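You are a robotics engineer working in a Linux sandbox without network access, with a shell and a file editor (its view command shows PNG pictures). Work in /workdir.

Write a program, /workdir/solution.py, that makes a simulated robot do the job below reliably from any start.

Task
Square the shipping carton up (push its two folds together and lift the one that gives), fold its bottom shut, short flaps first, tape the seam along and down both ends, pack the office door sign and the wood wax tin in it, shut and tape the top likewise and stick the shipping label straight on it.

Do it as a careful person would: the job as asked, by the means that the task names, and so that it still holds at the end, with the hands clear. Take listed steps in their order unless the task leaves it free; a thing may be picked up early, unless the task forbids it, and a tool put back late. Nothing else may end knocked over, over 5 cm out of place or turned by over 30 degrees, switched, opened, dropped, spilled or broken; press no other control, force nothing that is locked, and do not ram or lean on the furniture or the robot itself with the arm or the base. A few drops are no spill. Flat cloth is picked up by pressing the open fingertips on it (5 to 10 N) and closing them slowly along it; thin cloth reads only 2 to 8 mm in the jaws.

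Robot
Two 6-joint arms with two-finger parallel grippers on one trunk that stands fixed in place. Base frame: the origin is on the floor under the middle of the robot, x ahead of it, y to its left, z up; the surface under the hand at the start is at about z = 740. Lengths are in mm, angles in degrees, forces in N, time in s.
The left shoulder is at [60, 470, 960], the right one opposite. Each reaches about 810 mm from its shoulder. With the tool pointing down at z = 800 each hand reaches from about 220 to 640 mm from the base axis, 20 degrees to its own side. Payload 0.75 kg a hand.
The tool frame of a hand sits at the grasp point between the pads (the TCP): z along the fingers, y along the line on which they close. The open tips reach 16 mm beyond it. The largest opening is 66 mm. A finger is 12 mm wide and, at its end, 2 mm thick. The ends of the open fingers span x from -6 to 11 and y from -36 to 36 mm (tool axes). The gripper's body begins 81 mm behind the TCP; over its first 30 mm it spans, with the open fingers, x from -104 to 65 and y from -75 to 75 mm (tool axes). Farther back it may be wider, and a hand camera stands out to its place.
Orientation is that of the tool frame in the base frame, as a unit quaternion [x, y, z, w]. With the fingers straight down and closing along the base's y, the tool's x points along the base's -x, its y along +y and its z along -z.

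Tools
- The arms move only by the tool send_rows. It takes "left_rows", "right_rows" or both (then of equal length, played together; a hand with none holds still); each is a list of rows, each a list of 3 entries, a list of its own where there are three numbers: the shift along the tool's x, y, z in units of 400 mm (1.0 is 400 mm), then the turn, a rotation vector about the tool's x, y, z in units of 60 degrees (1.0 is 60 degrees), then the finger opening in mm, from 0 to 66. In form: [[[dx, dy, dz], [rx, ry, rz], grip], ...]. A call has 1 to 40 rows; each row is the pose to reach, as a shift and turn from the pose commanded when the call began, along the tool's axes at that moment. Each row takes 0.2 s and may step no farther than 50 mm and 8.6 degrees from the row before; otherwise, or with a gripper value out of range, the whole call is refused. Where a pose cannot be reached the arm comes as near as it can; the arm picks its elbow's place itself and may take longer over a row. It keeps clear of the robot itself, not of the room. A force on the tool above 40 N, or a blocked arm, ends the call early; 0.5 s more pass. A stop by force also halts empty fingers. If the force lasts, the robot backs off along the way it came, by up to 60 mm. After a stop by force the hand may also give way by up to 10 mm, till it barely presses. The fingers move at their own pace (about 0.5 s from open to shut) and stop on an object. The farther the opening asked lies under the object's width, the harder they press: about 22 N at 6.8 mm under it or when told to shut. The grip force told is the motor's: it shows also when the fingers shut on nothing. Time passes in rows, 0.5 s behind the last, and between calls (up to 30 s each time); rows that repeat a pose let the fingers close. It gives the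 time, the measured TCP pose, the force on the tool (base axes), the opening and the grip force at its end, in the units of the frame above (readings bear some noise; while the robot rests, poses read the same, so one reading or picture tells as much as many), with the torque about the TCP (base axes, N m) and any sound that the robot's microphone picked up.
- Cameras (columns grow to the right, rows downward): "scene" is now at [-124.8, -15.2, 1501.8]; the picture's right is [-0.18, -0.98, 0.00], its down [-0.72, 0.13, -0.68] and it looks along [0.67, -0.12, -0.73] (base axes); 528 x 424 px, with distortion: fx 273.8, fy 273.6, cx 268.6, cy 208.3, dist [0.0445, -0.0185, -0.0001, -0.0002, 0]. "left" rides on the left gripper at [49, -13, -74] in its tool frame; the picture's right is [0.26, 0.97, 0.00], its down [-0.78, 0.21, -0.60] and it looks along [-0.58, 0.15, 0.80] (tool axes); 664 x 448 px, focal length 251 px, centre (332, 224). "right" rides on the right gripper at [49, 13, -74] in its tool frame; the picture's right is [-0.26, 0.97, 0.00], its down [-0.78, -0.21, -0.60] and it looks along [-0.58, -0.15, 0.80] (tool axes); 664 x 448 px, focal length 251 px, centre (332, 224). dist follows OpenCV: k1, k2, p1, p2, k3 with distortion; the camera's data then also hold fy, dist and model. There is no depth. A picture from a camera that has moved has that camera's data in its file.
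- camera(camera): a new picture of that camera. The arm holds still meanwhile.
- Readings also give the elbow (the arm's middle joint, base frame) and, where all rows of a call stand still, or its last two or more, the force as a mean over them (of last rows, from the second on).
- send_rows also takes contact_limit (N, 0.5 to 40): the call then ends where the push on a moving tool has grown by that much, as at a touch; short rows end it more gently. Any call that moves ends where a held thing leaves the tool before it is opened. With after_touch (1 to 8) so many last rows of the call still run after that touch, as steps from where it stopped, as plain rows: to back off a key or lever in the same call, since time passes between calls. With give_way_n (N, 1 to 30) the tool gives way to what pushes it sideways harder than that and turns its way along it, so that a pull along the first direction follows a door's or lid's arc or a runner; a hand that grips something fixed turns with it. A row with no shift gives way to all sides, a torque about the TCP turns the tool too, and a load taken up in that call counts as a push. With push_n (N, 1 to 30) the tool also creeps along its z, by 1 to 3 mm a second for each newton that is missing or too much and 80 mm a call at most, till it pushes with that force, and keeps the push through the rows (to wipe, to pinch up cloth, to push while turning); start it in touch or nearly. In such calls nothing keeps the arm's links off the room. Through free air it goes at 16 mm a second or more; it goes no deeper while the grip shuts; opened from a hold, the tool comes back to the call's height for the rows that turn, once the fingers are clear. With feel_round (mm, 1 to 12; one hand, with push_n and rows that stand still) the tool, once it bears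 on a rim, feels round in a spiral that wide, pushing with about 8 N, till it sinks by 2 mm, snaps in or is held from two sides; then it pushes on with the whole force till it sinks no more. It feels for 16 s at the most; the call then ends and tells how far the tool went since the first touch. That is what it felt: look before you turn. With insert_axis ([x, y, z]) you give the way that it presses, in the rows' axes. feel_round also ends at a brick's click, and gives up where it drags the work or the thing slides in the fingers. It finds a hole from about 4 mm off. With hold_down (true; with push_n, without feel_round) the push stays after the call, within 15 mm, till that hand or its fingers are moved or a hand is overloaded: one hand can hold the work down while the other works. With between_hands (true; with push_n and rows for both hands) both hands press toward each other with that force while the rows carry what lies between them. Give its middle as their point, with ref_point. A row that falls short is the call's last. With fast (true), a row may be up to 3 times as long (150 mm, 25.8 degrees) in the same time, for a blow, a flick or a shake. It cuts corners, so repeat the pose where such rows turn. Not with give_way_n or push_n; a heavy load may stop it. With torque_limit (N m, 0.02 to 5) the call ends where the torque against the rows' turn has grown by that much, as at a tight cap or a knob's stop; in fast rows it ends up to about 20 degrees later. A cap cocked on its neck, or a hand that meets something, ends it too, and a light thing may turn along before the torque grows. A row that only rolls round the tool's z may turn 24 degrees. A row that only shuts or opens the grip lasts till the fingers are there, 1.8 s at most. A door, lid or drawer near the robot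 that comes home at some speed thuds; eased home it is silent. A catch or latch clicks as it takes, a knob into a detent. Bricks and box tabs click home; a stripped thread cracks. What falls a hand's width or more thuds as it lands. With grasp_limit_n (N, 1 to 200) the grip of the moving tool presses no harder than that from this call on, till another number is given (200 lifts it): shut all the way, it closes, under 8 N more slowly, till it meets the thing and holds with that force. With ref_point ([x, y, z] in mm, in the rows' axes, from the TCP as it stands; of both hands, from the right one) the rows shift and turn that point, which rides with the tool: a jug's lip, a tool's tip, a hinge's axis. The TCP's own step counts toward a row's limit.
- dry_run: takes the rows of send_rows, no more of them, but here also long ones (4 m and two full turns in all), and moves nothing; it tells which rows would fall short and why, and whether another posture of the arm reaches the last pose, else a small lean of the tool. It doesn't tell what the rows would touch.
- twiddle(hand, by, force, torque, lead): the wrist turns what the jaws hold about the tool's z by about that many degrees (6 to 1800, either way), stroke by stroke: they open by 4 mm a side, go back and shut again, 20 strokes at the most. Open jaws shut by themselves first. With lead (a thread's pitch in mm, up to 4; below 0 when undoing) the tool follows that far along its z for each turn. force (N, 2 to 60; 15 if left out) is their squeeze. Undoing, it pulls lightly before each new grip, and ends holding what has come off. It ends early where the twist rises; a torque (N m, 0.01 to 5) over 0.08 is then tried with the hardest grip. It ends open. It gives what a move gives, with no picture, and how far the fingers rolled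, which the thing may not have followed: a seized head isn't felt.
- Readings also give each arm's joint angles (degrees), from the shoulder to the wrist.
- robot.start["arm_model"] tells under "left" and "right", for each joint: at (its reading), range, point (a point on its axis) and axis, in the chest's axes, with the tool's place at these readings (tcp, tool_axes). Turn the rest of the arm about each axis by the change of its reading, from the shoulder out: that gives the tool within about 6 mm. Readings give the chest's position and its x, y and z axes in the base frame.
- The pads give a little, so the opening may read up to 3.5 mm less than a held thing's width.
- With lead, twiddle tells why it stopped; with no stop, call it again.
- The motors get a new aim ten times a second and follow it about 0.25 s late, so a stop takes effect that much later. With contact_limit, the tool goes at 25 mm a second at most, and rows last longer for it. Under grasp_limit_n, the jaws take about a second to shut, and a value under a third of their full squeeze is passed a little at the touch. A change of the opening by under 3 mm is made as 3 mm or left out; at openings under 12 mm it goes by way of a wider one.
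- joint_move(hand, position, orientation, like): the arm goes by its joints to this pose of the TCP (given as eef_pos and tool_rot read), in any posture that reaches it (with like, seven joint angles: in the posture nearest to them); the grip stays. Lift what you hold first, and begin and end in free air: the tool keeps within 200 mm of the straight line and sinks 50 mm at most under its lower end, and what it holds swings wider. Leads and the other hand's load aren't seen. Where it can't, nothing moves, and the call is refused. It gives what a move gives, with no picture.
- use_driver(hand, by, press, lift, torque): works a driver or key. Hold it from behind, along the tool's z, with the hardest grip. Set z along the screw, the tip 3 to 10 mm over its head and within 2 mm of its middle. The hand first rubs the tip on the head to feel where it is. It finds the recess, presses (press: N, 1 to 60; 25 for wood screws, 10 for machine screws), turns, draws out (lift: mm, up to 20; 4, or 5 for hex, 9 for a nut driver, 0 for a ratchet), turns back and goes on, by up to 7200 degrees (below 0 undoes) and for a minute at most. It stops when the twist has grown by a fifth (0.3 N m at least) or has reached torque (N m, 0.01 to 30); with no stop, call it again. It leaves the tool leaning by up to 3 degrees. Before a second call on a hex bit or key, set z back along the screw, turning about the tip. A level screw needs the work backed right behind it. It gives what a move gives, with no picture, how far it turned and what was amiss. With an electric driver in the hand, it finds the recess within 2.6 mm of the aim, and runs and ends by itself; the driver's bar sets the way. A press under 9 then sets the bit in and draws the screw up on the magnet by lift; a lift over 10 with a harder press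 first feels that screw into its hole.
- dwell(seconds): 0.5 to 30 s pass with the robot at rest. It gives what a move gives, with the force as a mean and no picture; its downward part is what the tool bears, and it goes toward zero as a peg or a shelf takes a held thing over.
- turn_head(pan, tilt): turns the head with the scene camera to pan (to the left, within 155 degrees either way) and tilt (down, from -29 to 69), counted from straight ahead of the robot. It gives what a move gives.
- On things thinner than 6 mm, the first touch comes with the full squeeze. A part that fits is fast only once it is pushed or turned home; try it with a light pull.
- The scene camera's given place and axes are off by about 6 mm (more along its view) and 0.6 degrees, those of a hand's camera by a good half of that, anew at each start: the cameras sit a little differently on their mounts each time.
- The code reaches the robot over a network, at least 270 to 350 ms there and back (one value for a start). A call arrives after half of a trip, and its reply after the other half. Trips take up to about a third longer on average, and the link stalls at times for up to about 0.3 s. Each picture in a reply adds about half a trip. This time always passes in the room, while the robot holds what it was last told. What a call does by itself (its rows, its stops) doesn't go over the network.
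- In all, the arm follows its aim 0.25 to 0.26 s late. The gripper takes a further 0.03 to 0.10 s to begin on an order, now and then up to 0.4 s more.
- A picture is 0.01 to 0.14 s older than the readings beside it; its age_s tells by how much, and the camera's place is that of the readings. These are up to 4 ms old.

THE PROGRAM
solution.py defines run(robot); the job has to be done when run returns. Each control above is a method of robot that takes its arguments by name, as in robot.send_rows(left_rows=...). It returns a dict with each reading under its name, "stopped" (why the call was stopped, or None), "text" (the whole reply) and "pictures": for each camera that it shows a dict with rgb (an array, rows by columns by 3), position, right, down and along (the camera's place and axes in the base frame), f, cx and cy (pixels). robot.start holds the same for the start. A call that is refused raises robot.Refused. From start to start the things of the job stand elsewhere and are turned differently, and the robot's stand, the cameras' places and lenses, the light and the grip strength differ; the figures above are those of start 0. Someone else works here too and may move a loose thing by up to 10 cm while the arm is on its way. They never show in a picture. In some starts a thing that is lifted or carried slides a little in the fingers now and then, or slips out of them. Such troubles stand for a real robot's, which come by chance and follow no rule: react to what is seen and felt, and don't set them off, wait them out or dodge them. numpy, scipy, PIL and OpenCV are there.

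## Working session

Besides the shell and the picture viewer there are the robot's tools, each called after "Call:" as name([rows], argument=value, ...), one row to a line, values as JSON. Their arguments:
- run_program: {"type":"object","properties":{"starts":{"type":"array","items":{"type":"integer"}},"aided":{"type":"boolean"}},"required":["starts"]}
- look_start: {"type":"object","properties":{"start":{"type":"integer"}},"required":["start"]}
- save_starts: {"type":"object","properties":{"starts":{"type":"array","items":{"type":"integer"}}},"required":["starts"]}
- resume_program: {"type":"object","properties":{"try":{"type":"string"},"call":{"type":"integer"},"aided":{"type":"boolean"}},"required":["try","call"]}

Start 0 reads:
clock: 0.0
left_eef_pos: [381.2, 169.6, 975.4]
left_tool_rot: [0.002, 1.0, 0.008, -0.008]
left_force: [1.0, 0.5, -0.5]
left_ft_torque: [0.0, 0.0, -0.01]
left_width: 66.0
left_grasp_force: 0.1
left_joint angles: [43.1, 18.0, 0.0, 82.0, 0.0, 81.3, 42.8]
left_elbow: [169.0, 368.1, 1226.9]
right_eef_pos: [358.1, -213.3, 987.2]
right_tool_rot: [-0.002, 1.0, -0.006, -0.008]
right_force: [-0.1, -1.3, 0.0]
right_ft_torque: [0.0, 0.01, 0.02]
right_width: 66.0
right_grasp_force: 0.1
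right_joint angles: [40.7, 8.6, 0.0, 93.1, 0.1, 79.5, 40.4]
right_elbow: [138.9, -402.0, 1247.9]
chest position: [-0.3, 0.0, 960.1]
chest axes: [[1.0, 0.0, 0.0], [0.0, 1.0, 0.0], [0.0, 0.0, 1.0]]
head pan, tilt: [-10.5, 47.1]
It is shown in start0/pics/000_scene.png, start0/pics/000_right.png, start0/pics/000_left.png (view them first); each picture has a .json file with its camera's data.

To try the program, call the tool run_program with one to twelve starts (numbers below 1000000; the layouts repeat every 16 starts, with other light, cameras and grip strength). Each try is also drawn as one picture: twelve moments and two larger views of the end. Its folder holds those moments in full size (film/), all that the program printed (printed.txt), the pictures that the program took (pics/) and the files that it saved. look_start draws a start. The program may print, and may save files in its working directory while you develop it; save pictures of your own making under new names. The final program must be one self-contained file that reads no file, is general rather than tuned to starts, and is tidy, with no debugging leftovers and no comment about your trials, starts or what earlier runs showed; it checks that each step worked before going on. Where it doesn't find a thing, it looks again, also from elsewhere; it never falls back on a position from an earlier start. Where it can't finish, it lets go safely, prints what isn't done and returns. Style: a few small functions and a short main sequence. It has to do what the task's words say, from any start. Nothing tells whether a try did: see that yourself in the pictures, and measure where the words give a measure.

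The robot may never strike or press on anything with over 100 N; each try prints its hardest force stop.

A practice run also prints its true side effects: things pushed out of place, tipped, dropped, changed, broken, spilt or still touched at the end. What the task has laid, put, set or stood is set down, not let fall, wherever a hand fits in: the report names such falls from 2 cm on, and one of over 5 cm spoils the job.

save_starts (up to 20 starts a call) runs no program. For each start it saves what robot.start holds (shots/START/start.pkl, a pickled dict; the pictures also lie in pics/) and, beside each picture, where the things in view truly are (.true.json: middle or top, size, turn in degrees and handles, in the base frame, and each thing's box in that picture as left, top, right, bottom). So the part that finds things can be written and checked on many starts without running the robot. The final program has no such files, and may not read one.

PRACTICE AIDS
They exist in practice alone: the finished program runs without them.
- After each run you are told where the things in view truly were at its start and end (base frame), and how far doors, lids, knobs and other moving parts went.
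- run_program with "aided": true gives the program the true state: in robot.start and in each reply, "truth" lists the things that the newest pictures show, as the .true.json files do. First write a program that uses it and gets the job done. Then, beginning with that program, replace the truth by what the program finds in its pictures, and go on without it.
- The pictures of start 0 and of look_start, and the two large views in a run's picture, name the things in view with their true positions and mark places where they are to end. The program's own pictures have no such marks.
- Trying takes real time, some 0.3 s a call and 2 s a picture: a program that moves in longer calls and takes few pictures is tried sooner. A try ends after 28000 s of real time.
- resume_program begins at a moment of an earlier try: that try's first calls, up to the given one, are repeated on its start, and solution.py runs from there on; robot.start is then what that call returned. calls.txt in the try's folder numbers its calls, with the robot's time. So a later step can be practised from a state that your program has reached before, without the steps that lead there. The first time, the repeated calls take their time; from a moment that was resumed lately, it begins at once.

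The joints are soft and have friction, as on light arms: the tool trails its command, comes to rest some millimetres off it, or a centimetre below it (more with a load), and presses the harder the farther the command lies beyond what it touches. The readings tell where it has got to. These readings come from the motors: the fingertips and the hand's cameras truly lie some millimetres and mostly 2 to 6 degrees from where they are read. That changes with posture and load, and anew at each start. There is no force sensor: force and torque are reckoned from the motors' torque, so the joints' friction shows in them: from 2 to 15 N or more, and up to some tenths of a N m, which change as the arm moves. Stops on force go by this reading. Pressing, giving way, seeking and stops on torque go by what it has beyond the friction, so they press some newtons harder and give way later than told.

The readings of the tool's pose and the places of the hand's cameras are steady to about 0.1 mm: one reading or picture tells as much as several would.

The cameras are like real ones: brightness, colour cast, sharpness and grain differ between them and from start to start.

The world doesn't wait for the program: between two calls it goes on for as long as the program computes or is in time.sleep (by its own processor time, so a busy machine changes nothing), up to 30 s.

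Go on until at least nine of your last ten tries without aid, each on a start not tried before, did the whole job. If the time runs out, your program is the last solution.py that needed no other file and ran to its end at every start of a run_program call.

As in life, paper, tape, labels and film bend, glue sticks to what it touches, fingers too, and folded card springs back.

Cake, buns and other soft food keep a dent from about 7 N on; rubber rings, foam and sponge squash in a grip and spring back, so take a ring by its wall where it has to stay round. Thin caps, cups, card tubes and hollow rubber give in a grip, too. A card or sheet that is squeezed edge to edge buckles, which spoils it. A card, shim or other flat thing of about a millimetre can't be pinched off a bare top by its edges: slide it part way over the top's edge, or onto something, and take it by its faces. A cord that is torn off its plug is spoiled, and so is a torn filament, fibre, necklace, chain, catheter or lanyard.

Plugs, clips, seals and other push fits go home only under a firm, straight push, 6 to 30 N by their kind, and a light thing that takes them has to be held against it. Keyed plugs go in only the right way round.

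```bash
cd /workdir; ls -laR . | head -50; cat start0/pics/*.json; nproc; free -g; python3 -V
```

```text
.:
total 16
drwxr-xr-x  4 agent agent 4096 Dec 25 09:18 .
drwxr-xr-x 22 root  root  4096 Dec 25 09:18 ..
drwxr-xr-x  2 agent agent 4096 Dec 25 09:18 pics
drwxr-xr-x  3 agent agent 4096 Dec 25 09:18 start0

./pics:
total 8
drwxr-xr-x 2 agent agent 4096 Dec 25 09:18 .
drwxr-xr-x 4 agent agent 4096 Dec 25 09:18 ..

./start0:
total 12
drwxr-xr-x 3 agent agent 4096 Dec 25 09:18 .
drwxr-xr-x 4 agent agent 4096 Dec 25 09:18 ..
drwxr-xr-x 2 agent agent 4096 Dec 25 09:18 pics

./start0/pics:
total 1080
drwxr-xr-x 2 agent agent   4096 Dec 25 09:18 .
drwxr-xr-x 3 agent agent   4096 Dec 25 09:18 ..
-rw-r--r-- 1 agent agent    194 Jan  1  1970 000_left.json
-rw-r--r-- 1 agent agent 400801 Jan  1  1970 000_left.png
-rw-r--r-- 1 agent agent    197 Jan  1  1970 000_right.json
-rw-r--r-- 1 agent agent 395991 Jan  1  1970 000_right.png
-rw-r--r-- 1 agent agent    278 Jan  1  1970 000_scene.json
-rw-r--r-- 1 agent agent 285791 Jan  1  1970 000_scene.png
{"position": [333.6, 155.7, 1051.4], "right": [-0.2527, 0.9673, 0.0194], "down": [0.7867, 0.1938, 0.5861], "along": [0.5632, 0.1634, -0.81], "f": 250.7, "cx": 332.0, "cy": 224.0, "age_s": 0.113}{"position": [310.4, -200.6, 1060.9], "right": [0.2523, 0.9675, -0.0169], "down": [0.7868, -0.195, 0.5856], "along": [0.5633, -0.161, -0.8104], "f": 250.7, "cx": 332.0, "cy": 224.0, "age_s": 0.082}{"position": [-124.8, -15.2, 1501.8], "right": [-0.1824, -0.9832, 0.0], "down": [-0.7203, 0.1336, -0.6807], "along": [0.6693, -0.1242, -0.7326], "f": 273.8, "cx": 268.6, "cy": 208.3, "fy": 273.6, "dist": [0.0445, -0.0185, -0.0001, -0.0002, 0], "model": "radial", "age_s": 0.091}2
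               total        used        free      shared  buff/cache   available
Mem:               3           0           3           0           0           3
Swap:              0           0           0
Python 3.13.15
```

View /workdir/start0/pics/000_scene.png

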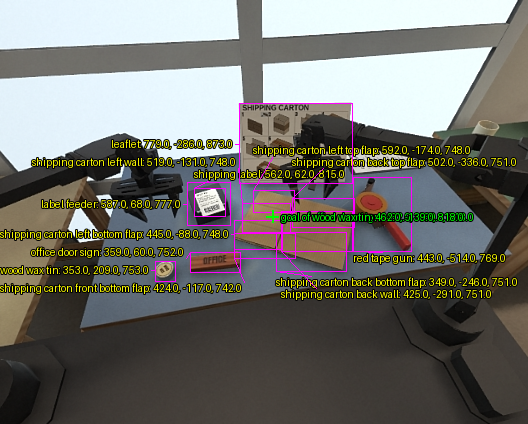

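View /workdir/start0/pics/000_right.png

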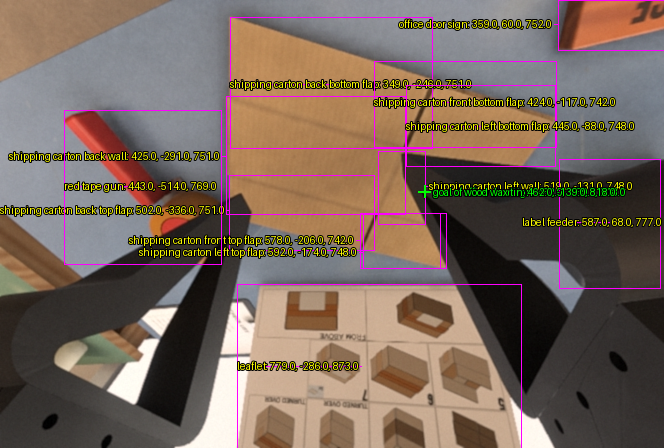

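View /workdir/start0/pics/000_left.png

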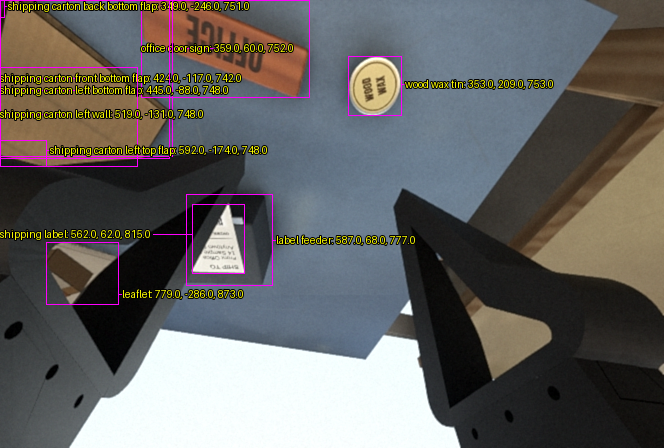

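Call:
save_starts(starts=[0,1,2,3,4,5,6,7,8,9,10,11,12,13,14,15])

```text
shots/0: start.pkl, pics/000_scene.true.json, pics/000_right.true.json, pics/000_left.true.json
shots/1: start.pkl, pics/000_scene.true.json, pics/000_right.true.json, pics/000_left.true.json
shots/2: start.pkl, pics/000_scene.true.json, pics/000_right.true.json, pics/000_left.true.json
shots/3: start.pkl, pics/000_scene.true.json, pics/000_right.true.json, pics/000_left.true.json
shots/4: start.pkl, pics/000_scene.true.json, pics/000_right.true.json, pics/000_left.true.json
shots/5: start.pkl, pics/000_scene.true.json, pics/000_right.true.json, pics/000_left.true.json
shots/6: start.pkl, pics/000_scene.true.json, pics/000_right.true.json, pics/000_left.true.json
shots/7: start.pkl, pics/000_scene.true.json, pics/000_right.true.json, pics/000_left.true.json
shots/8: start.pkl, pics/000_scene.true.json, pics/000_right.true.json, pics/000_left.true.json
shots/9: start.pkl, pics/000_scene.true.json, pics/000_right.true.json, pics/000_left.true.json
shots/10: start.pkl, pics/000_scene.true.json, pics/000_right.true.json, pics/000_left.true.json
shots/11: start.pkl, pics/000_scene.true.json, pics/000_right.true.json, pics/000_left.true.json
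shots/12: start.pkl, pics/000_scene.true.json, pics/000_right.true.json, pics/000_left.true.json
shots/13: start.pkl, pics/000_scene.true.json, pics/000_right.true.json, pics/000_left.true.json
shots/14: start.pkl, pics/000_scene.true.json, pics/000_right.true.json, pics/000_left.true.json
shots/15: start.pkl, pics/000_scene.true.json, pics/000_right.true.json, pics/000_left.true.json
```

```bash
cd /workdir; ls shots/0 shots/0/pics; cat shots/0/pics/000_scene.true.json; echo; python3 -c "
import pickle,pprint
d=pickle.load(open('shots/0/start.pkl','rb'))
for k,v in d.items():
    if k=='pictures':
        for c,p in v.items(): print(c,{a:(b if a!='rgb' else b.shape) for a,b in p.items()})
    else:
        print(k); pprint.pprint(v,width=200)
"; pip list 2>/dev/null
```

```text
shots/0:
pics
start.pkl

shots/0/pics:
000_left.json
000_left.png
000_left.true.json
000_right.json
000_right.png
000_right.true.json
000_scene.json
000_scene.png
000_scene.true.json
{"time_s": 0.0, "things": [{"name": "office door sign", "centre": [359.0, 60.0, 752.0], "size": [150.0, 45.0, 24.0], "yaw": -93.0, "tilt": 0, "foot_top_z": [740.0, 764.0], "box": [190, 252, 240, 272]}, {"name": "shipping carton inside", "top": [462.0, -139.0, 818.0], "size": [208.0, 138.0], "yaw": -120.0}, {"name": "wood wax tin", "centre": [353.0, 209.0, 753.0], "size": [54.0, 54.0, 26.0], "yaw": -148.0, "tilt": 0, "foot_top_z": [740.0, 766.0], "box": [155, 261, 175, 281]}, {"name": "shipping label", "centre": [562.0, 62.0, 815.0], "size": [76.0, 114.0, 0.0], "yaw": -76.0, "tilt": 0, "foot_top_z": [814.0, 816.0], "box": [194, 188, 225, 216]}, {"name": "shipping carton back bottom flap", "centre": [349.0, -246.0, 751.0], "handles": [[305.0, -262.0, 751.0]], "moves": "turns", "axis": [-0.5, -0.86, 0.0], "pivot": [382.0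, -266.0, 751.0], "now": 0.0, "shut_open": [90.0, 0.0], "box": [276, 232, 346, 271]}, {"name": "shipping carton back wall", "centre": [425.0, -291.0, 751.0], "moves": "turns", "axis": [-0.86, 0.5, 0.0], "pivot": [370.0, -386.0, 749.0], "now": 178.0, "shut_open": [90.0, 0.0], "box": [281, 211, 352, 251]}, {"name": "shipping carton front bottom flap", "centre": [424.0, -117.0, 742.0], "handles": [[416.0, -71.0, 742.0]], "moves": "turns", "axis": [0.5, 0.86, 0.0], "pivot": [457.0, -136.0, 742.0], "now": 0.0, "shut_open": [90.0, 0.0], "box": [234, 233, 295, 258]}, {"name": "shipping carton left bottom flap", "centre": [445.0, -88.0, 748.0], "handles": [[407.0, -94.0, 749.0]], "moves": "turns", "axis": [-0.5, -0.86, 0.03], "pivot": [478.0, -108.0, 748.0], "now": 0.0, "shut_open": [90.0, 0.0], "box": [234, 220, 282, 249]}, {"name": "shipping carton back top flap", "centre": [502.0, -336.0, 751.0], "handles": [[528.0, -351.0, 751.0]], "moves": "turns", "axis": [0.5, 0.86, 0.0], "pivot": [469.0, -317.0, 751.0], "now": 0.0, "shut_open": [90.0, 0.0], "box": [292, 198, 354, 227]}, {"name": "shipping carton left wall", "centre": [519.0, -131.0, 748.0], "moves": "turns", "axis": [-0.86, 0.5, 0.0], "pivot": [481.0, -196.0, 749.0], "now": 2.0, "shut_open": [90.0, 0.0], "box": [242, 203, 290, 232]}, {"name": "label feeder", "centre": [587.0, 68.0, 777.0], "size": [120.0, 118.0, 75.0], "yaw": -76.0, "tilt": 0, "foot_top_z": [740.0, 815.0], "box": [187, 182, 230, 225]}, {"name": "shipping carton front top flap", "centre": [578.0, -206.0, 742.0], "handles": [[603.0, -221.0, 742.0]], "moves": "turns", "axis": [-0.5, -0.86, 0.0], "pivot": [545.0, -187.0, 742.0], "now": 0.0, "shut_open": [90.0, 0.0]}, {"name": "shipping carton left top flap", "centre": [592.0, -174.0, 748.0], "handles": [[618.0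, -189.0, 748.0]], "moves": "turns", "axis": [0.5, 0.86, -0.03], "pivot": [559.0, -155.0, 748.0], "now": 0.0, "shut_open": [90.0, 0.0], "box": [253, 190, 294, 212]}, {"name": "red tape gun", "centre": [443.0, -514.0, 769.0], "size": [307.0, 125.0, 58.0], "yaw": 5.0, "tilt": 0, "foot_top_z": [740.0, 798.0], "handles": [[351.0, -539.0, 769.0]], "box": [353, 177, 411, 251]}, {"name": "leaflet", "centre": [779.0, -286.0, 873.0], "size": [420.0, 193.0, 265.0], "yaw": -99.0, "tilt": 0, "foot_top_z": [740.0, 1005.0], "box": [239, 103, 352, 183]}]}
stopped
None
text
('clock: 0.0\n'
 'left_eef_pos: [381.2, 169.6, 975.4]\n'
 'left_tool_rot: [0.002, 1.0, 0.008, -0.008]\n'
 'left_force: [1.0, 0.5, -0.5]\n'
 'left_ft_torque: [0.0, 0.0, -0.01]\n'
 'left_width: 66.0\n'
 'left_grasp_force: 0.1\n'
 'left_joint angles: [43.1, 18.0, 0.0, 82.0, 0.0, 81.3, 42.8]\n'
 'left_elbow: [169.0, 368.1, 1226.9]\n'
 'right_eef_pos: [358.1, -213.3, 987.2]\n'
 'right_tool_rot: [-0.002, 1.0, -0.006, -0.008]\n'
 'right_force: [-0.1, -1.3, 0.0]\n'
 'right_ft_torque: [0.0, 0.01, 0.02]\n'
 'right_width: 66.0\n'
 'right_grasp_force: 0.1\n'
 'right_joint angles: [40.7, 8.6, 0.0, 93.1, 0.1, 79.5, 40.4]\n'
 'right_elbow: [138.9, -402.0, 1247.9]\n'
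 'chest position: [-0.3, 0.0, 960.1]\n'
 'chest axes: [[1.0, 0.0, 0.0], [0.0, 1.0, 0.0], [0.0, 0.0, 1.0]]\n'
 'head pan, tilt: [-10.5, 47.1]')
clock
0.0
left_eef_pos
[381.2, 169.6, 975.4]
left_tool_rot
[0.002, 1.0, 0.008, -0.008]
left_force
[1.0, 0.5, -0.5]
left_ft_torque
[0.0, 0.0, -0.01]
left_width
66.0
left_grasp_force
0.1
left_joint angles
[43.1, 18.0, 0.0, 82.0, 0.0, 81.3, 42.8]
left_elbow
[169.0, 368.1, 1226.9]
right_eef_pos
[358.1, -213.3, 987.2]
right_tool_rot
[-0.002, 1.0, -0.006, -0.008]
right_force
[-0.1, -1.3, 0.0]
right_ft_torque
[0.0, 0.01, 0.02]
right_width
66.0
right_grasp_force
0.1
right_joint angles
[40.7, 8.6, 0.0, 93.1, 0.1, 79.5, 40.4]
right_elbow
[138.9, -402.0, 1247.9]
chest position
[-0.3, 0.0, 960.1]
chest axes
[[1.0, 0.0, 0.0], [0.0, 1.0, 0.0], [0.0, 0.0, 1.0]]
head pan, tilt
[-10.5, 47.1]
scene {'position': array([-124.8,  -15.2, 1501.8]), 'right': array([-0.1824, -0.9832,  0.    ]), 'down': array([-0.7203,  0.1336, -0.6807]), 'along': array([ 0.6693, -0.1242, -0.7326]), 'f': 273.8, 'cx': 268.6, 'cy': 208.3, 'fy': 273.6, 'dist': array([ 0.0445, -0.0185, -0.0001, -0.0002,  0.    ]), 'model': 'radial', 'age_s': 0.091, 'rgb': (424, 528, 3)}
right {'position': array([ 310.4, -200.6, 1060.9]), 'right': array([ 0.2523,  0.9675, -0.0169]), 'down': array([ 0.7868, -0.195 ,  0.5856]), 'along': array([ 0.5633, -0.161 , -0.8104]), 'f': 250.7, 'cx': 332.0, 'cy': 224.0, 'age_s': 0.082, 'rgb': (448, 664, 3)}
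left {'position': array([ 333.6,  155.7, 1051.4]), 'right': array([-0.2527,  0.9673,  0.0194]), 'down': array([0.7867, 0.1938, 0.5861]), 'along': array([ 0.5632,  0.1634, -0.81  ]), 'f': 250.7, 'cx': 332.0, 'cy': 224.0, 'age_s': 0.113, 'rgb': (448, 664, 3)}
arm_model
{'left': {'at': [43.09, 17.96, 0.0, 82.04, 0.0, 81.33, 42.85],
          'axis': [[0.0, 0.0, -1.0], [0.6831, 0.7303, 0.0], [0.0, 0.0, 0.0], [0.6831, 0.7303, 0.0], [-0.7192, 0.6727, 0.1736], [0.6831, 0.7303, -0.0001], [0.017, -0.0158, 0.9997]],
          'point': [[60.0, 470.0, -48.1], [60.0, 470.0, 0.0], [60.0, 470.0, 0.0], [168.9, 368.1, 267.0], [312.8, 233.5, 232.3], [384.7, 166.3, 214.9], [382.9, 167.9, 110.2]],
          'range': [[-175.0, 175.0], [-104.0, 70.0], [0.0, 0.0], [2.0, 178.0], [-175.0, 175.0], [-105.0, 126.0], [-175.0, 175.0]],
          'slides': [False, False, False, False, False, False, False],
          'tcp': [381.4, 169.4, 15.2],
          'tool_axes': [[-0.9999, 0.0033, 0.0163], [0.0035, 0.9999, 0.0158], [-0.0162, 0.0158, -0.9997]]},
 'right': {'at': [40.69, 8.61, 0.0, 93.07, 0.11, 79.53, 40.42],
           'axis': [[0.0, 0.0, 1.0], [-0.652, 0.7583, 0.0], [0.0, 0.0, 0.0], [-0.652, 0.7583, 0.0], [0.7426, 0.6385, -0.2024], [-0.6517, 0.7585, 0.0018], [-0.0172, -0.0124, -0.9998]],
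           'point': [[60.0, -470.0, -48.0], [60.0, -470.0, 0.0], [60.0, -470.0, 0.0], [138.7, -402.3, 287.7], [287.2, -274.6, 247.2], [361.5, -210.8, 227.0], [359.7, -212.1, 122.2]],
           'range': [[-175.0, 175.0], [-104.0, 70.0], [0.0, 0.0], [2.0, 178.0], [-175.0, 175.0], [-105.0, 126.0], [-175.0, 175.0]],
           'slides': [False, False, False, False, False, False, False],
           'tcp': [358.1, -213.3, 27.3],
           'tool_axes': [[-0.9999, -0.0034, 0.0165], [-0.0036, 0.9999, -0.0124], [-0.0164, -0.0124, -0.9998]]}}
```

```bash
cd /workdir; cat > /tmp/a.py <<'E'
import json,pickle,numpy as np
from PIL import Image
ims=[]
for s in range(16):
    t=json.load(open(f'shots/{s}/pics/000_scene.true.json'))['things']
    d=pickle.load(open(f'shots/{s}/start.pkl','rb'))
    print('==',s,d['left_eef_pos'],d['right_eef_pos'],d['head pan, tilt'],d['chest position'], d['pictures']['scene']['position'],d['pictures']['scene']['f'],d['pictures']['left']['f'],d['pictures']['left']['rgb'].shape,d['pictures']['scene']['rgb'].shape)
    for x in t:
        if 'flap' in x['name']: continue
        print('  ',x['name'],x.get('centre',x.get('top')),x.get('size'),x.get('yaw'),x.get('handles'),x.get('now'),x.get('pivot'))
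    ims.append(d['pictures']['scene']['rgb'])
W=Image.new('RGB',(528*4,424*4))
for i,im in enumerate(ims): W.paste(Image.fromarray(im),((i%4)*528,(i//4)*424))
W.save('/tmp/all.png')
E
python3 /tmp/a.py; pip list 2>/dev/null; python3 -c "import cv2,scipy,numpy;print(cv2.__version__,scipy.__version__,numpy.__version__)"; python3 -c "import matplotlib"; python3 -c "import mujoco"
```

```text
== 0 [381.2, 169.6, 975.4] [358.1, -213.3, 987.2] [-10.5, 47.1] [-0.3, 0.0, 960.1] [-124.8  -15.2 1501.8] 273.8 250.7 (448, 664, 3) (424, 528, 3)
   office door sign [359.0, 60.0, 752.0] [150.0, 45.0, 24.0] -93.0 None None None
   shipping carton inside [462.0, -139.0, 818.0] [208.0, 138.0] -120.0 None None None
   wood wax tin [353.0, 209.0, 753.0] [54.0, 54.0, 26.0] -148.0 None None None
   shipping label [562.0, 62.0, 815.0] [76.0, 114.0, 0.0] -76.0 None None None
   shipping carton back wall [425.0, -291.0, 751.0] None None None 178.0 [370.0, -386.0, 749.0]
   shipping carton left wall [519.0, -131.0, 748.0] None None None 2.0 [481.0, -196.0, 749.0]
   label feeder [587.0, 68.0, 777.0] [120.0, 118.0, 75.0] -76.0 None None None
   red tape gun [443.0, -514.0, 769.0] [307.0, 125.0, 58.0] 5.0 [[351.0, -539.0, 769.0]] None None
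   leaflet [779.0, -286.0, 873.0] [420.0, 193.0, 265.0] -99.0 None None None
== 1 [371.8, 189.6, 980.8] [325.4, -136.1, 1038.4] [0.2, 41.4] [0.1, -0.0, 959.9] [-1.1850e+02  4.0000e-01  1.5104e+03] 223.2 250.7 (448, 664, 3) (424, 528, 3)
   shipping carton [395.0, -139.0, 742.0] [220.0, 101.0, 4.0] -87.0 None None None
   office door sign [424.0, 276.0, 752.0] [150.0, 45.0, 24.0] 91.0 None None None
   shipping carton inside [350.0, -141.0, 818.0] [208.0, 138.0] -87.0 None None None
   wood wax tin [318.0, 128.0, 753.0] [54.0, 54.0, 26.0] -137.0 None None None
   shipping label [603.0, 140.0, 815.0] [76.0, 114.0, 0.0] -100.0 None None None
   shipping carton left wall [393.0, -104.0, 748.0] None None None 2.0 [397.0, -179.0, 749.0]
   label feeder [629.0, 136.0, 777.0] [120.0, 118.0, 75.0] -100.0 None None None
   shipping carton back wall [402.0, -289.0, 751.0] None None None 178.0 [407.0, -398.0, 749.0]
== 2 [335.6, 110.7, 1008.8] [428.5, -248.9, 981.6] [4.5, 60.6] [-0.2, -0.1, 959.9] [-138.3    5.4 1483.8] 246.0 250.7 (448, 664, 3) (424, 528, 3)
   shipping carton [355.0, -152.0, 742.0] [220.0, 101.0, 4.0] -75.0 None None None
   office door sign [345.0, 70.0, 752.0] [150.0, 45.0, 24.0] -141.0 None None None
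   shipping carton inside [312.0, -164.0, 818.0] [208.0, 138.0] -75.0 None None None
   wood wax tin [294.0, 224.0, 753.0] [54.0, 54.0, 26.0] -170.0 None None None
   shipping label [480.0, 108.0, 815.0] [76.0, 114.0, 0.0] -103.0 None None None
   shipping carton back wall [394.0, -297.0, 751.0] None None None 178.0 [422.0, -403.0, 749.0]
   shipping carton left wall [345.0, -118.0, 748.0] None None None 2.0 [365.0, -190.0, 749.0]
   label feeder [506.0, 102.0, 777.0] [120.0, 118.0, 75.0] -103.0 None None None
   leaflet [715.0, -195.0, 873.0] [420.0, 193.0, 265.0] -96.0 None None None
   red tape gun [450.0, -567.0, 769.0] [307.0, 125.0, 58.0] 7.0 [[360.0, -596.0, 769.0]] None None
== 3 [278.0, 80.7, 1056.3] [353.5, -281.1, 1065.7] [4.8, 61.0] [-0.0, 0.0, 960.0] [-138.9    5.7 1483.3] 216.5 250.7 (448, 664, 3) (424, 528, 3)
   shipping carton [494.0, -210.0, 742.0] [220.0, 101.0, 4.0] -81.0 None None None
   office door sign [368.0, 7.0, 752.0] [150.0, 45.0, 24.0] 87.0 None None None
   shipping carton inside [450.0, -217.0, 818.0] [208.0, 138.0] -81.0 None None None
   wood wax tin [475.0, -27.0, 753.0] [54.0, 54.0, 26.0] -56.0 None None None
   shipping label [505.0, 170.0, 815.0] [76.0, 114.0, 0.0] -102.0 None None None
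   shipping carton left wall [488.0, -175.0, 748.0] None None None 2.0 [500.0, -249.0, 749.0]
   shipping carton back wall [518.0, -358.0, 751.0] None None None 178.0 [536.0, -466.0, 749.0]
   label feeder [530.0, 164.0, 777.0] [120.0, 118.0, 75.0] -102.0 None None None
   red tape gun [492.0, -563.0, 769.0] [307.0, 125.0, 58.0] 14.0 [[405.0, -603.0, 769.0]] None None
== 4 [333.4, 118.0, 1032.1] [359.1, -213.0, 1028.8] [3.5, 54.5] [0.1, -0.0, 960.3] [-131.1    4.6 1491.5] 209.3 250.7 (448, 664, 3) (424, 528, 3)
   shipping carton [396.0, -149.0, 742.0] [220.0, 101.0, 4.0] -86.0 None None None
   office door sign [396.0, 79.0, 752.0] [150.0, 45.0, 24.0] -92.0 None None None
   shipping carton inside [351.0, -152.0, 818.0] [208.0, 138.0] -86.0 None None None
   wood wax tin [425.0, 205.0, 753.0] [54.0, 54.0, 26.0] -109.0 None None None
   shipping label [539.0, 96.0, 815.0] [76.0, 114.0, 0.0] -106.0 None None None
   shipping carton back wall [406.0, -299.0, 751.0] None None None 178.0 [413.0, -408.0, 749.0]
   shipping carton left wall [394.0, -114.0, 748.0] None None None 2.0 [398.0, -189.0, 749.0]
   label feeder [564.0, 88.0, 777.0] [120.0, 118.0, 75.0] -106.0 None None None
   red tape gun [495.0, -493.0, 769.0] [307.0, 125.0, 58.0] 17.0 [[411.0, -537.0, 769.0]] None None
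== 5 [326.9, 134.8, 989.2] [370.6, -191.9, 1021.8] [-9.2, 47.3] [0.1, -0.0, 960.0] [-124.6  -13.4 1501.5] 249.8 250.7 (448, 664, 3) (424, 528, 3)
   office door sign [423.0, 37.0, 752.0] [150.0, 45.0, 24.0] -43.0 None None None
   shipping carton inside [455.0, -180.0, 818.0] [208.0, 138.0] -79.0 None None None
   wood wax tin [500.0, 220.0, 753.0] [54.0, 54.0, 26.0] 106.0 None None None
   shipping label [585.0, 96.0, 815.0] [76.0, 114.0, 0.0] -97.0 None None None
   shipping carton left wall [492.0, -137.0, 748.0] None None None 2.0 [506.0, -211.0, 749.0]
   shipping carton back wall [527.0, -319.0, 751.0] None None None 178.0 [548.0, -427.0, 749.0]
   label feeder [611.0, 93.0, 777.0] [120.0, 118.0, 75.0] -97.0 None None None
== 6 [340.1, 95.5, 986.2] [399.0, -326.7, 1033.6] [5.4, 54.8] [-0.1, -0.1, 960.1] [-131.6    7.1 1491.1] 228.8 250.7 (448, 664, 3) (424, 528, 3)
   office door sign [460.0, -29.0, 752.0] [150.0, 45.0, 24.0] -26.0 None None None
   shipping carton inside [504.0, -234.0, 818.0] [208.0, 138.0] -108.0 None None None
   wood wax tin [385.0, 156.0, 753.0] [54.0, 54.0, 26.0] 91.0 None None None
   shipping label [550.0, 151.0, 815.0] [76.0, 114.0, 0.0] -115.0 None None None
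   shipping carton back wall [500.0, -391.0, 751.0] None None None 178.0 [466.0, -495.0, 749.0]
   label feeder [574.0, 140.0, 777.0] [120.0, 118.0, 75.0] -115.0 None None None
   shipping carton left wall [557.0, -215.0, 748.0] None None None 2.0 [534.0, -286.0, 749.0]
   red tape gun [534.0, -641.0, 769.0] [307.0, 125.0, 58.0] 24.0 [[456.0, -694.0, 769.0]] None None
== 7 [330.0, 127.9, 1025.2] [322.8, -144.5, 1047.5] [-3.1, 61.2] [0.0, -0.0, 959.9] [-139.1   -3.7 1483. ] 247.2 250.7 (448, 664, 3) (424, 528, 3)
   shipping carton [388.0, -162.0, 742.0] [220.0, 101.0, 4.0] -87.0 None None None
   office door sign [330.0, 81.0, 752.0] [150.0, 45.0, 24.0] 8.0 None None None
   shipping carton inside [343.0, -164.0, 818.0] [208.0, 138.0] -87.0 None None None
   wood wax tin [567.0, 235.0, 753.0] [54.0, 54.0, 26.0] -64.0 None None None
   shipping label [536.0, 91.0, 815.0] [76.0, 114.0, 0.0] -84.0 None None None
   shipping carton left wall [386.0, -127.0, 748.0] None None None 2.0 [389.0, -202.0, 749.0]
   label feeder [561.0, 94.0, 777.0] [120.0, 118.0, 75.0] -84.0 None None None
   shipping carton back wall [394.0, -312.0, 751.0] None None None 178.0 [399.0, -422.0, 749.0]
== 8 [322.1, 147.0, 1056.8] [279.2, -73.2, 1073.3] [-2.9, 51.4] [-0.1, 0.2, 959.9] [-127.8   -4.  1495.6] 256.4 250.7 (448, 664, 3) (424, 528, 3)
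   shipping carton [401.0, -87.0, 742.0] [220.0, 101.0, 4.0] -72.0 None None None
   office door sign [406.0, 142.0, 752.0] [150.0, 45.0, 24.0] -7.0 None None None
   shipping carton inside [358.0, -101.0, 818.0] [208.0, 138.0] -72.0 None None None
   wood wax tin [423.0, 258.0, 753.0] [54.0, 54.0, 26.0] -49.0 None None None
   shipping label [599.0, 179.0, 815.0] [76.0, 114.0, 0.0] -117.0 None None None
   shipping carton left wall [390.0, -54.0, 748.0] None None None 2.0 [413.0, -125.0, 749.0]
   shipping carton back wall [448.0, -229.0, 751.0] None None None 178.0 [482.0, -334.0, 749.0]
   label feeder [622.0, 167.0, 777.0] [120.0, 118.0, 75.0] -117.0 None None None
== 9 [315.3, 161.3, 1041.2] [330.9, -122.5, 981.8] [13.2, 50.9] [0.0, -0.0, 960.1] [-129.2   18.2 1496.4] 214.0 250.7 (448, 664, 3) (424, 528, 3)
   shipping carton [415.0, -100.0, 742.0] [220.0, 101.0, 4.0] -73.0 None None None
   office door sign [335.0, 72.0, 752.0] [150.0, 45.0, 24.0] 10.0 None None None
   shipping carton inside [373.0, -113.0, 818.0] [208.0, 138.0] -73.0 None None None
   wood wax tin [390.0, 204.0, 753.0] [54.0, 54.0, 26.0] 66.0 None None None
   shipping label [545.0, 128.0, 815.0] [76.0, 114.0, 0.0] -69.0 None None None
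   shipping carton left wall [405.0, -67.0, 748.0] None None None 2.0 [427.0, -138.0, 749.0]
   shipping carton back wall [459.0, -244.0, 751.0] None None None 178.0 [491.0, -349.0, 749.0]
   label feeder [569.0, 138.0, 777.0] [120.0, 118.0, 75.0] -69.0 None None None
   red tape gun [476.0, -457.0, 769.0] [307.0, 125.0, 58.0] 11.0 [[388.0, -492.0, 769.0]] None None
== 10 [324.6, 141.4, 1041.9] [369.1, -195.5, 1031.1] [1.8, 55.2] [-0.1, 0.2, 959.9] [-131.8    2.3 1490.5] 247.6 250.7 (448, 664, 3) (424, 528, 3)
   office door sign [439.0, 135.0, 752.0] [150.0, 45.0, 24.0] -179.0 None None None
   shipping carton inside [466.0, -121.0, 818.0] [208.0, 138.0] -128.0 None None None
   wood wax tin [360.0, 17.0, 753.0] [54.0, 54.0, 26.0] 102.0 None None None
   shipping label [595.0, 135.0, 815.0] [76.0, 114.0, 0.0] -126.0 None None None
   shipping carton back wall [408.0, -266.0, 751.0] None None None 178.0 [340.0, -352.0, 749.0]
   shipping carton left wall [523.0, -121.0, 748.0] None None None 2.0 [476.0, -179.0, 749.0]
   label feeder [616.0, 120.0, 777.0] [120.0, 118.0, 75.0] -126.0 None None None
== 11 [395.5, 290.3, 1043.5] [273.0, -93.9, 1067.9] [1.5, 55.6] [0.0, -0.1, 960.0] [-132.2    1.9 1490. ] 218.3 250.7 (448, 664, 3) (424, 528, 3)
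   shipping carton [456.0, -57.0, 742.0] [220.0, 101.0, 4.0] -79.0 None None None
   office door sign [393.0, 158.0, 752.0] [150.0, 45.0, 24.0] 173.0 None None None
   shipping carton inside [412.0, -65.0, 818.0] [208.0, 138.0] -79.0 None None None
   wood wax tin [447.0, 309.0, 753.0] [54.0, 54.0, 26.0] -99.0 None None None
   shipping label [560.0, 192.0, 815.0] [76.0, 114.0, 0.0] -80.0 None None None
   label feeder [585.0, 196.0, 777.0] [120.0, 118.0, 75.0] -80.0 None None None
   shipping carton left wall [449.0, -22.0, 748.0] None None None 2.0 [463.0, -96.0, 749.0]
   shipping carton back wall [484.0, -204.0, 751.0] None None None 178.0 [505.0, -312.0, 749.0]
== 12 [321.5, 148.4, 1024.8] [407.9, -238.2, 984.6] [5.7, 49.5] [-0.0, -0.1, 959.9] [-126.2    8.2 1498.4] 254.7 250.7 (448, 664, 3) (424, 528, 3)
   shipping carton [420.0, -105.0, 742.0] [220.0, 101.0, 4.0] -90.0 None None None
   office door sign [384.0, 41.0, 752.0] [150.0, 45.0, 24.0] 176.0 None None None
   shipping carton inside [375.0, -105.0, 818.0] [208.0, 138.0] -90.0 None None None
   wood wax tin [342.0, 157.0, 753.0] [54.0, 54.0, 26.0] -52.0 None None None
   shipping label [520.0, 160.0, 815.0] [76.0, 114.0, 0.0] -90.0 None None None
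   shipping carton back wall [420.0, -255.0, 751.0] None None None 178.0 [420.0, -365.0, 749.0]
   shipping carton left wall [420.0, -70.0, 748.0] None None None 2.0 [420.0, -145.0, 749.0]
   label feeder [546.0, 160.0, 777.0] [120.0, 118.0, 75.0] -90.0 None None None
   red tape gun [439.0, -516.0, 769.0] [307.0, 125.0, 58.0] 10.0 [[350.0, -549.0, 769.0]] None None
   leaflet [779.0, -180.0, 873.0] [420.0, 193.0, 265.0] -90.0 None None None
== 13 [279.2, 76.0, 1057.4] [326.7, -133.0, 1030.3] [-15.0, 48.5] [0.0, 0.0, 959.9] [-127.5  -21.3 1499.8] 230.5 250.7 (448, 664, 3) (424, 528, 3)
   shipping carton [469.0, -147.0, 742.0] [220.0, 101.0, 4.0] -75.0 None None None
   office door sign [474.0, 88.0, 752.0] [150.0, 45.0, 24.0] 19.0 None None None
   shipping carton inside [426.0, -158.0, 818.0] [208.0, 138.0] -75.0 None None None
   wood wax tin [444.0, 184.0, 753.0] [54.0, 54.0, 26.0] 113.0 None None None
   shipping label [640.0, 133.0, 815.0] [76.0, 114.0, 0.0] -108.0 None None None
   shipping carton left wall [460.0, -113.0, 748.0] None None None 2.0 [479.0, -186.0, 749.0]
   shipping carton back wall [507.0, -292.0, 751.0] None None None 178.0 [535.0, -398.0, 749.0]
== 14 [286.7, 37.4, 1036.7] [352.7, -274.1, 1038.2] [-9.5, 60.8] [-0.1, -0.0, 960.1] [-139.3  -11.3 1483.5] 242.4 250.7 (448, 664, 3) (424, 528, 3)
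   office door sign [349.0, 54.0, 752.0] [150.0, 45.0, 24.0] -11.0 None None None
   shipping carton inside [449.0, -225.0, 818.0] [208.0, 138.0] -103.0 None None None
   wood wax tin [335.0, -47.0, 753.0] [54.0, 54.0, 26.0] 79.0 None None None
   shipping label [535.0, 46.0, 815.0] [76.0, 114.0, 0.0] -117.0 None None None
   shipping carton back wall [459.0, -381.0, 751.0] None None None 178.0 [434.0, -488.0, 749.0]
   shipping carton left wall [501.0, -201.0, 748.0] None None None 2.0 [484.0, -274.0, 749.0]
   label feeder [558.0, 35.0, 777.0] [120.0, 118.0, 75.0] -117.0 None None None
   leaflet [739.0, -322.0, 873.0] [420.0, 193.0, 265.0] -92.0 None None None
   red tape gun [456.0, -607.0, 769.0] [307.0, 125.0, 58.0] 8.0 [[366.0, -638.0, 769.0]] None None
== 15 [334.2, 113.2, 1005.3] [378.4, -175.1, 970.4] [4.0, 54.1] [-0.1, 0.1, 960.1] [-130.7    5.3 1491.9] 253.8 250.7 (448, 664, 3) (424, 528, 3)
   shipping carton [342.0, -142.0, 742.0] [220.0, 101.0, 4.0] -80.0 None None None
   office door sign [339.0, 63.0, 752.0] [150.0, 45.0, 24.0] -7.0 None None None
   shipping carton inside [299.0, -150.0, 818.0] [208.0, 138.0] -80.0 None None None
   wood wax tin [290.0, 171.0, 753.0] [54.0, 54.0, 26.0] -168.0 None None None
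   shipping label [505.0, 130.0, 815.0] [76.0, 114.0, 0.0] -102.0 None None None
   shipping carton left wall [336.0, -108.0, 748.0] None None None 2.0 [349.0, -182.0, 749.0]
   shipping carton back wall [368.0, -290.0, 751.0] None None None 178.0 [387.0, -398.0, 749.0]
   label feeder [531.0, 125.0, 777.0] [120.0, 118.0, 75.0] -102.0 None None None
   leaflet [730.0, -264.0, 873.0] [420.0, 193.0, 265.0] -83.0 None None None
4.12.0 1.16.1 2.3.5Traceback (most recent call last):
  File "<string>", line 1, in <module>
    import matplotlib
ModuleNotFoundError: No module named 'matplotlib'
```

View /tmp/all.png

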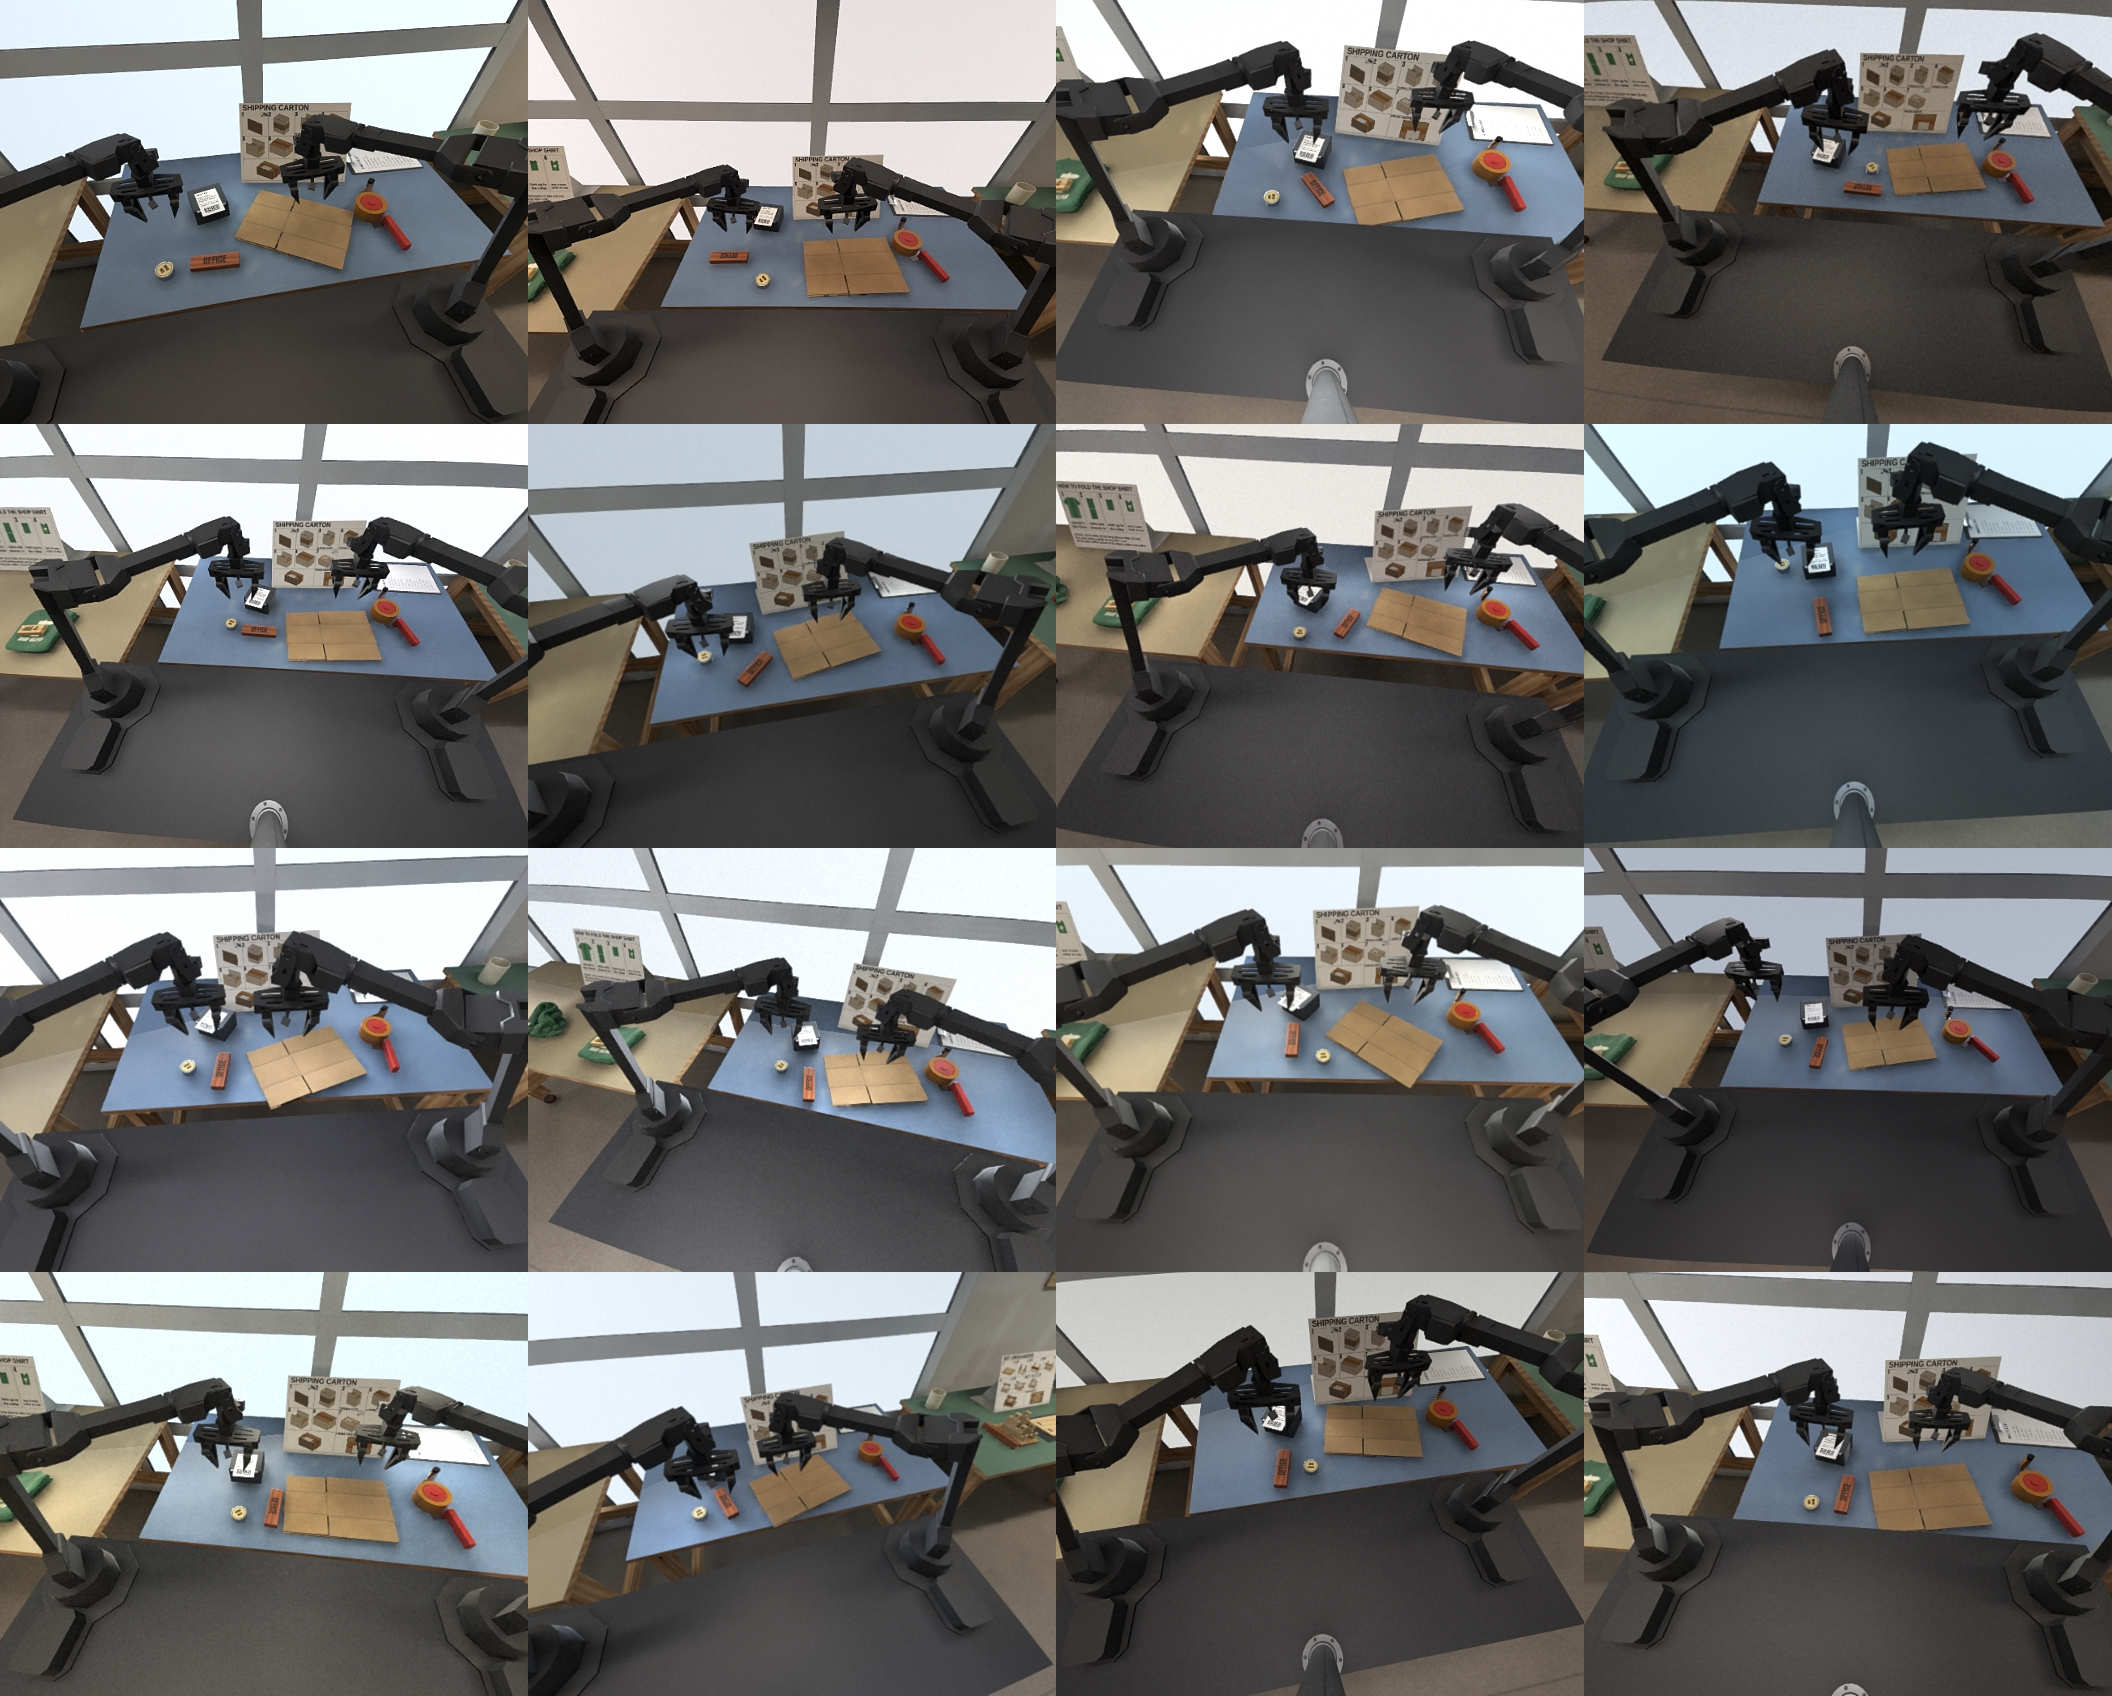

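```bash
mkdir -p /workdir/dev && cd /workdir && cat > dev/lib0.py <<'E'
import numpy as np, cv2, time
from scipy.spatial.transform import Rotation as Rot, Slerp
np.set_printoptions(precision=1, suppress=True, linewidth=160)
def V(*a): return np.array(a, float)
def unit(v): v=np.asarray(v,float); return v/np.linalg.norm(v)
def frame(z, y):
    z=unit(z); y=np.asarray(y,float); y=unit(y-z*(y@z)); return np.column_stack([np.cross(y,z),y,z])
def rot(axis,deg): return Rot.from_rotvec(unit(axis)*np.radians(deg)).as_matrix()
DOWN=frame((0,0,-1),(0,1,0))
class Bot:
    def __init__(s, robot):
        s.r=robot; s.last=robot.start
        s.cmd={h:s.pose(h) for h in ('left','right')}
        s.grip={h:float(s.last[h+'_width']) for h in ('left','right')}
    def pose(s,h):
        return np.array(s.last[h+'_eef_pos'],float), Rot.from_quat(s.last[h+'_tool_rot']).as_matrix()
    def go(s, step=40, **kw):
        tg={h:kw.pop(h) for h in ('left','right') if h in kw}
        n=1
        for h,(p,R,g) in tg.items():
            p0,R0=s.cmd[h]
            n=max(n,int(np.ceil(np.linalg.norm(p-p0)/step)),int(np.ceil(np.degrees(Rot.from_matrix(R0.T@R).magnitude())/8)))
        rows={}
        for h,(p,R,g) in tg.items():
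            p0,R0=s.cmd[h]
            d=R0.T@(p-p0)/400; rv=np.degrees(Rot.from_matrix(R0.T@R).as_rotvec())/60
            rows[h+'_rows']=[[list(d*(i+1)/n),list(rv*(i+1)/n),g] for i in range(n)]
            s.cmd[h]=(np.array(p,float),R); s.grip[h]=g
        s.last=s.r.send_rows(**rows,**kw)
        for h,(p,R,g) in tg.items():
            q,Q=s.pose(h)
            print(h,'cmd',p,'err',q-p,np.degrees(Rot.from_matrix(Q@R.T).as_rotvec()),'F',s.last[h+'_force'],s.last['stopped'],s.last[h+'_joint angles'])
        return s.last
E
cat > dev/e1.py <<'E'
def run(robot):
    b=Bot(robot)
    print([m for m in dir(robot) if not m.startswith('_')])
    r=b.go(left=(V(250,330,1000),DOWN,66), right=(V(250,-400,1000),DOWN,66))
    print(r['text']); print(r.keys(), r['pictures'].keys())
    r=robot.camera(camera='scene'); print(r['text'])
    # leaflet
    for y in (-100,-260):
        b.go(right=(V(620,y,900),rot((0,1,0),-50)@DOWN,66)); robot.camera(camera='right')
    b.go(right=(V(420,-500,950),DOWN,66)); robot.camera(camera='right')
    b.go(right=(V(440,-500,860),DOWN,66)); robot.camera(camera='right')
    b.go(right=(V(490,-480,840),rot((0,1,0),20)@DOWN,66)); robot.camera(camera='right')
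    b.go(right=(V(440,-400,830),rot((1,0,0),-45)@rot((0,0,1),-60)@DOWN,66)); robot.camera(camera='right')
    b.go(right=(V(440,-400,950),DOWN,66))
    b.go(left=(V(480,160,900),DOWN,66)); robot.camera(camera='left')
    b.go(left=(V(430,160,830),rot((0,1,0),-25)@DOWN,66)); robot.camera(camera='left')
    b.go(left=(V(430,160,900),DOWN,66))
    b.go(left=(V(300,-50,800),DOWN,66)); r=robot.camera(camera='left')
    print(r['text'])
E
cat dev/lib0.py dev/e1.py > solution.py
```

```text
(no output)
```

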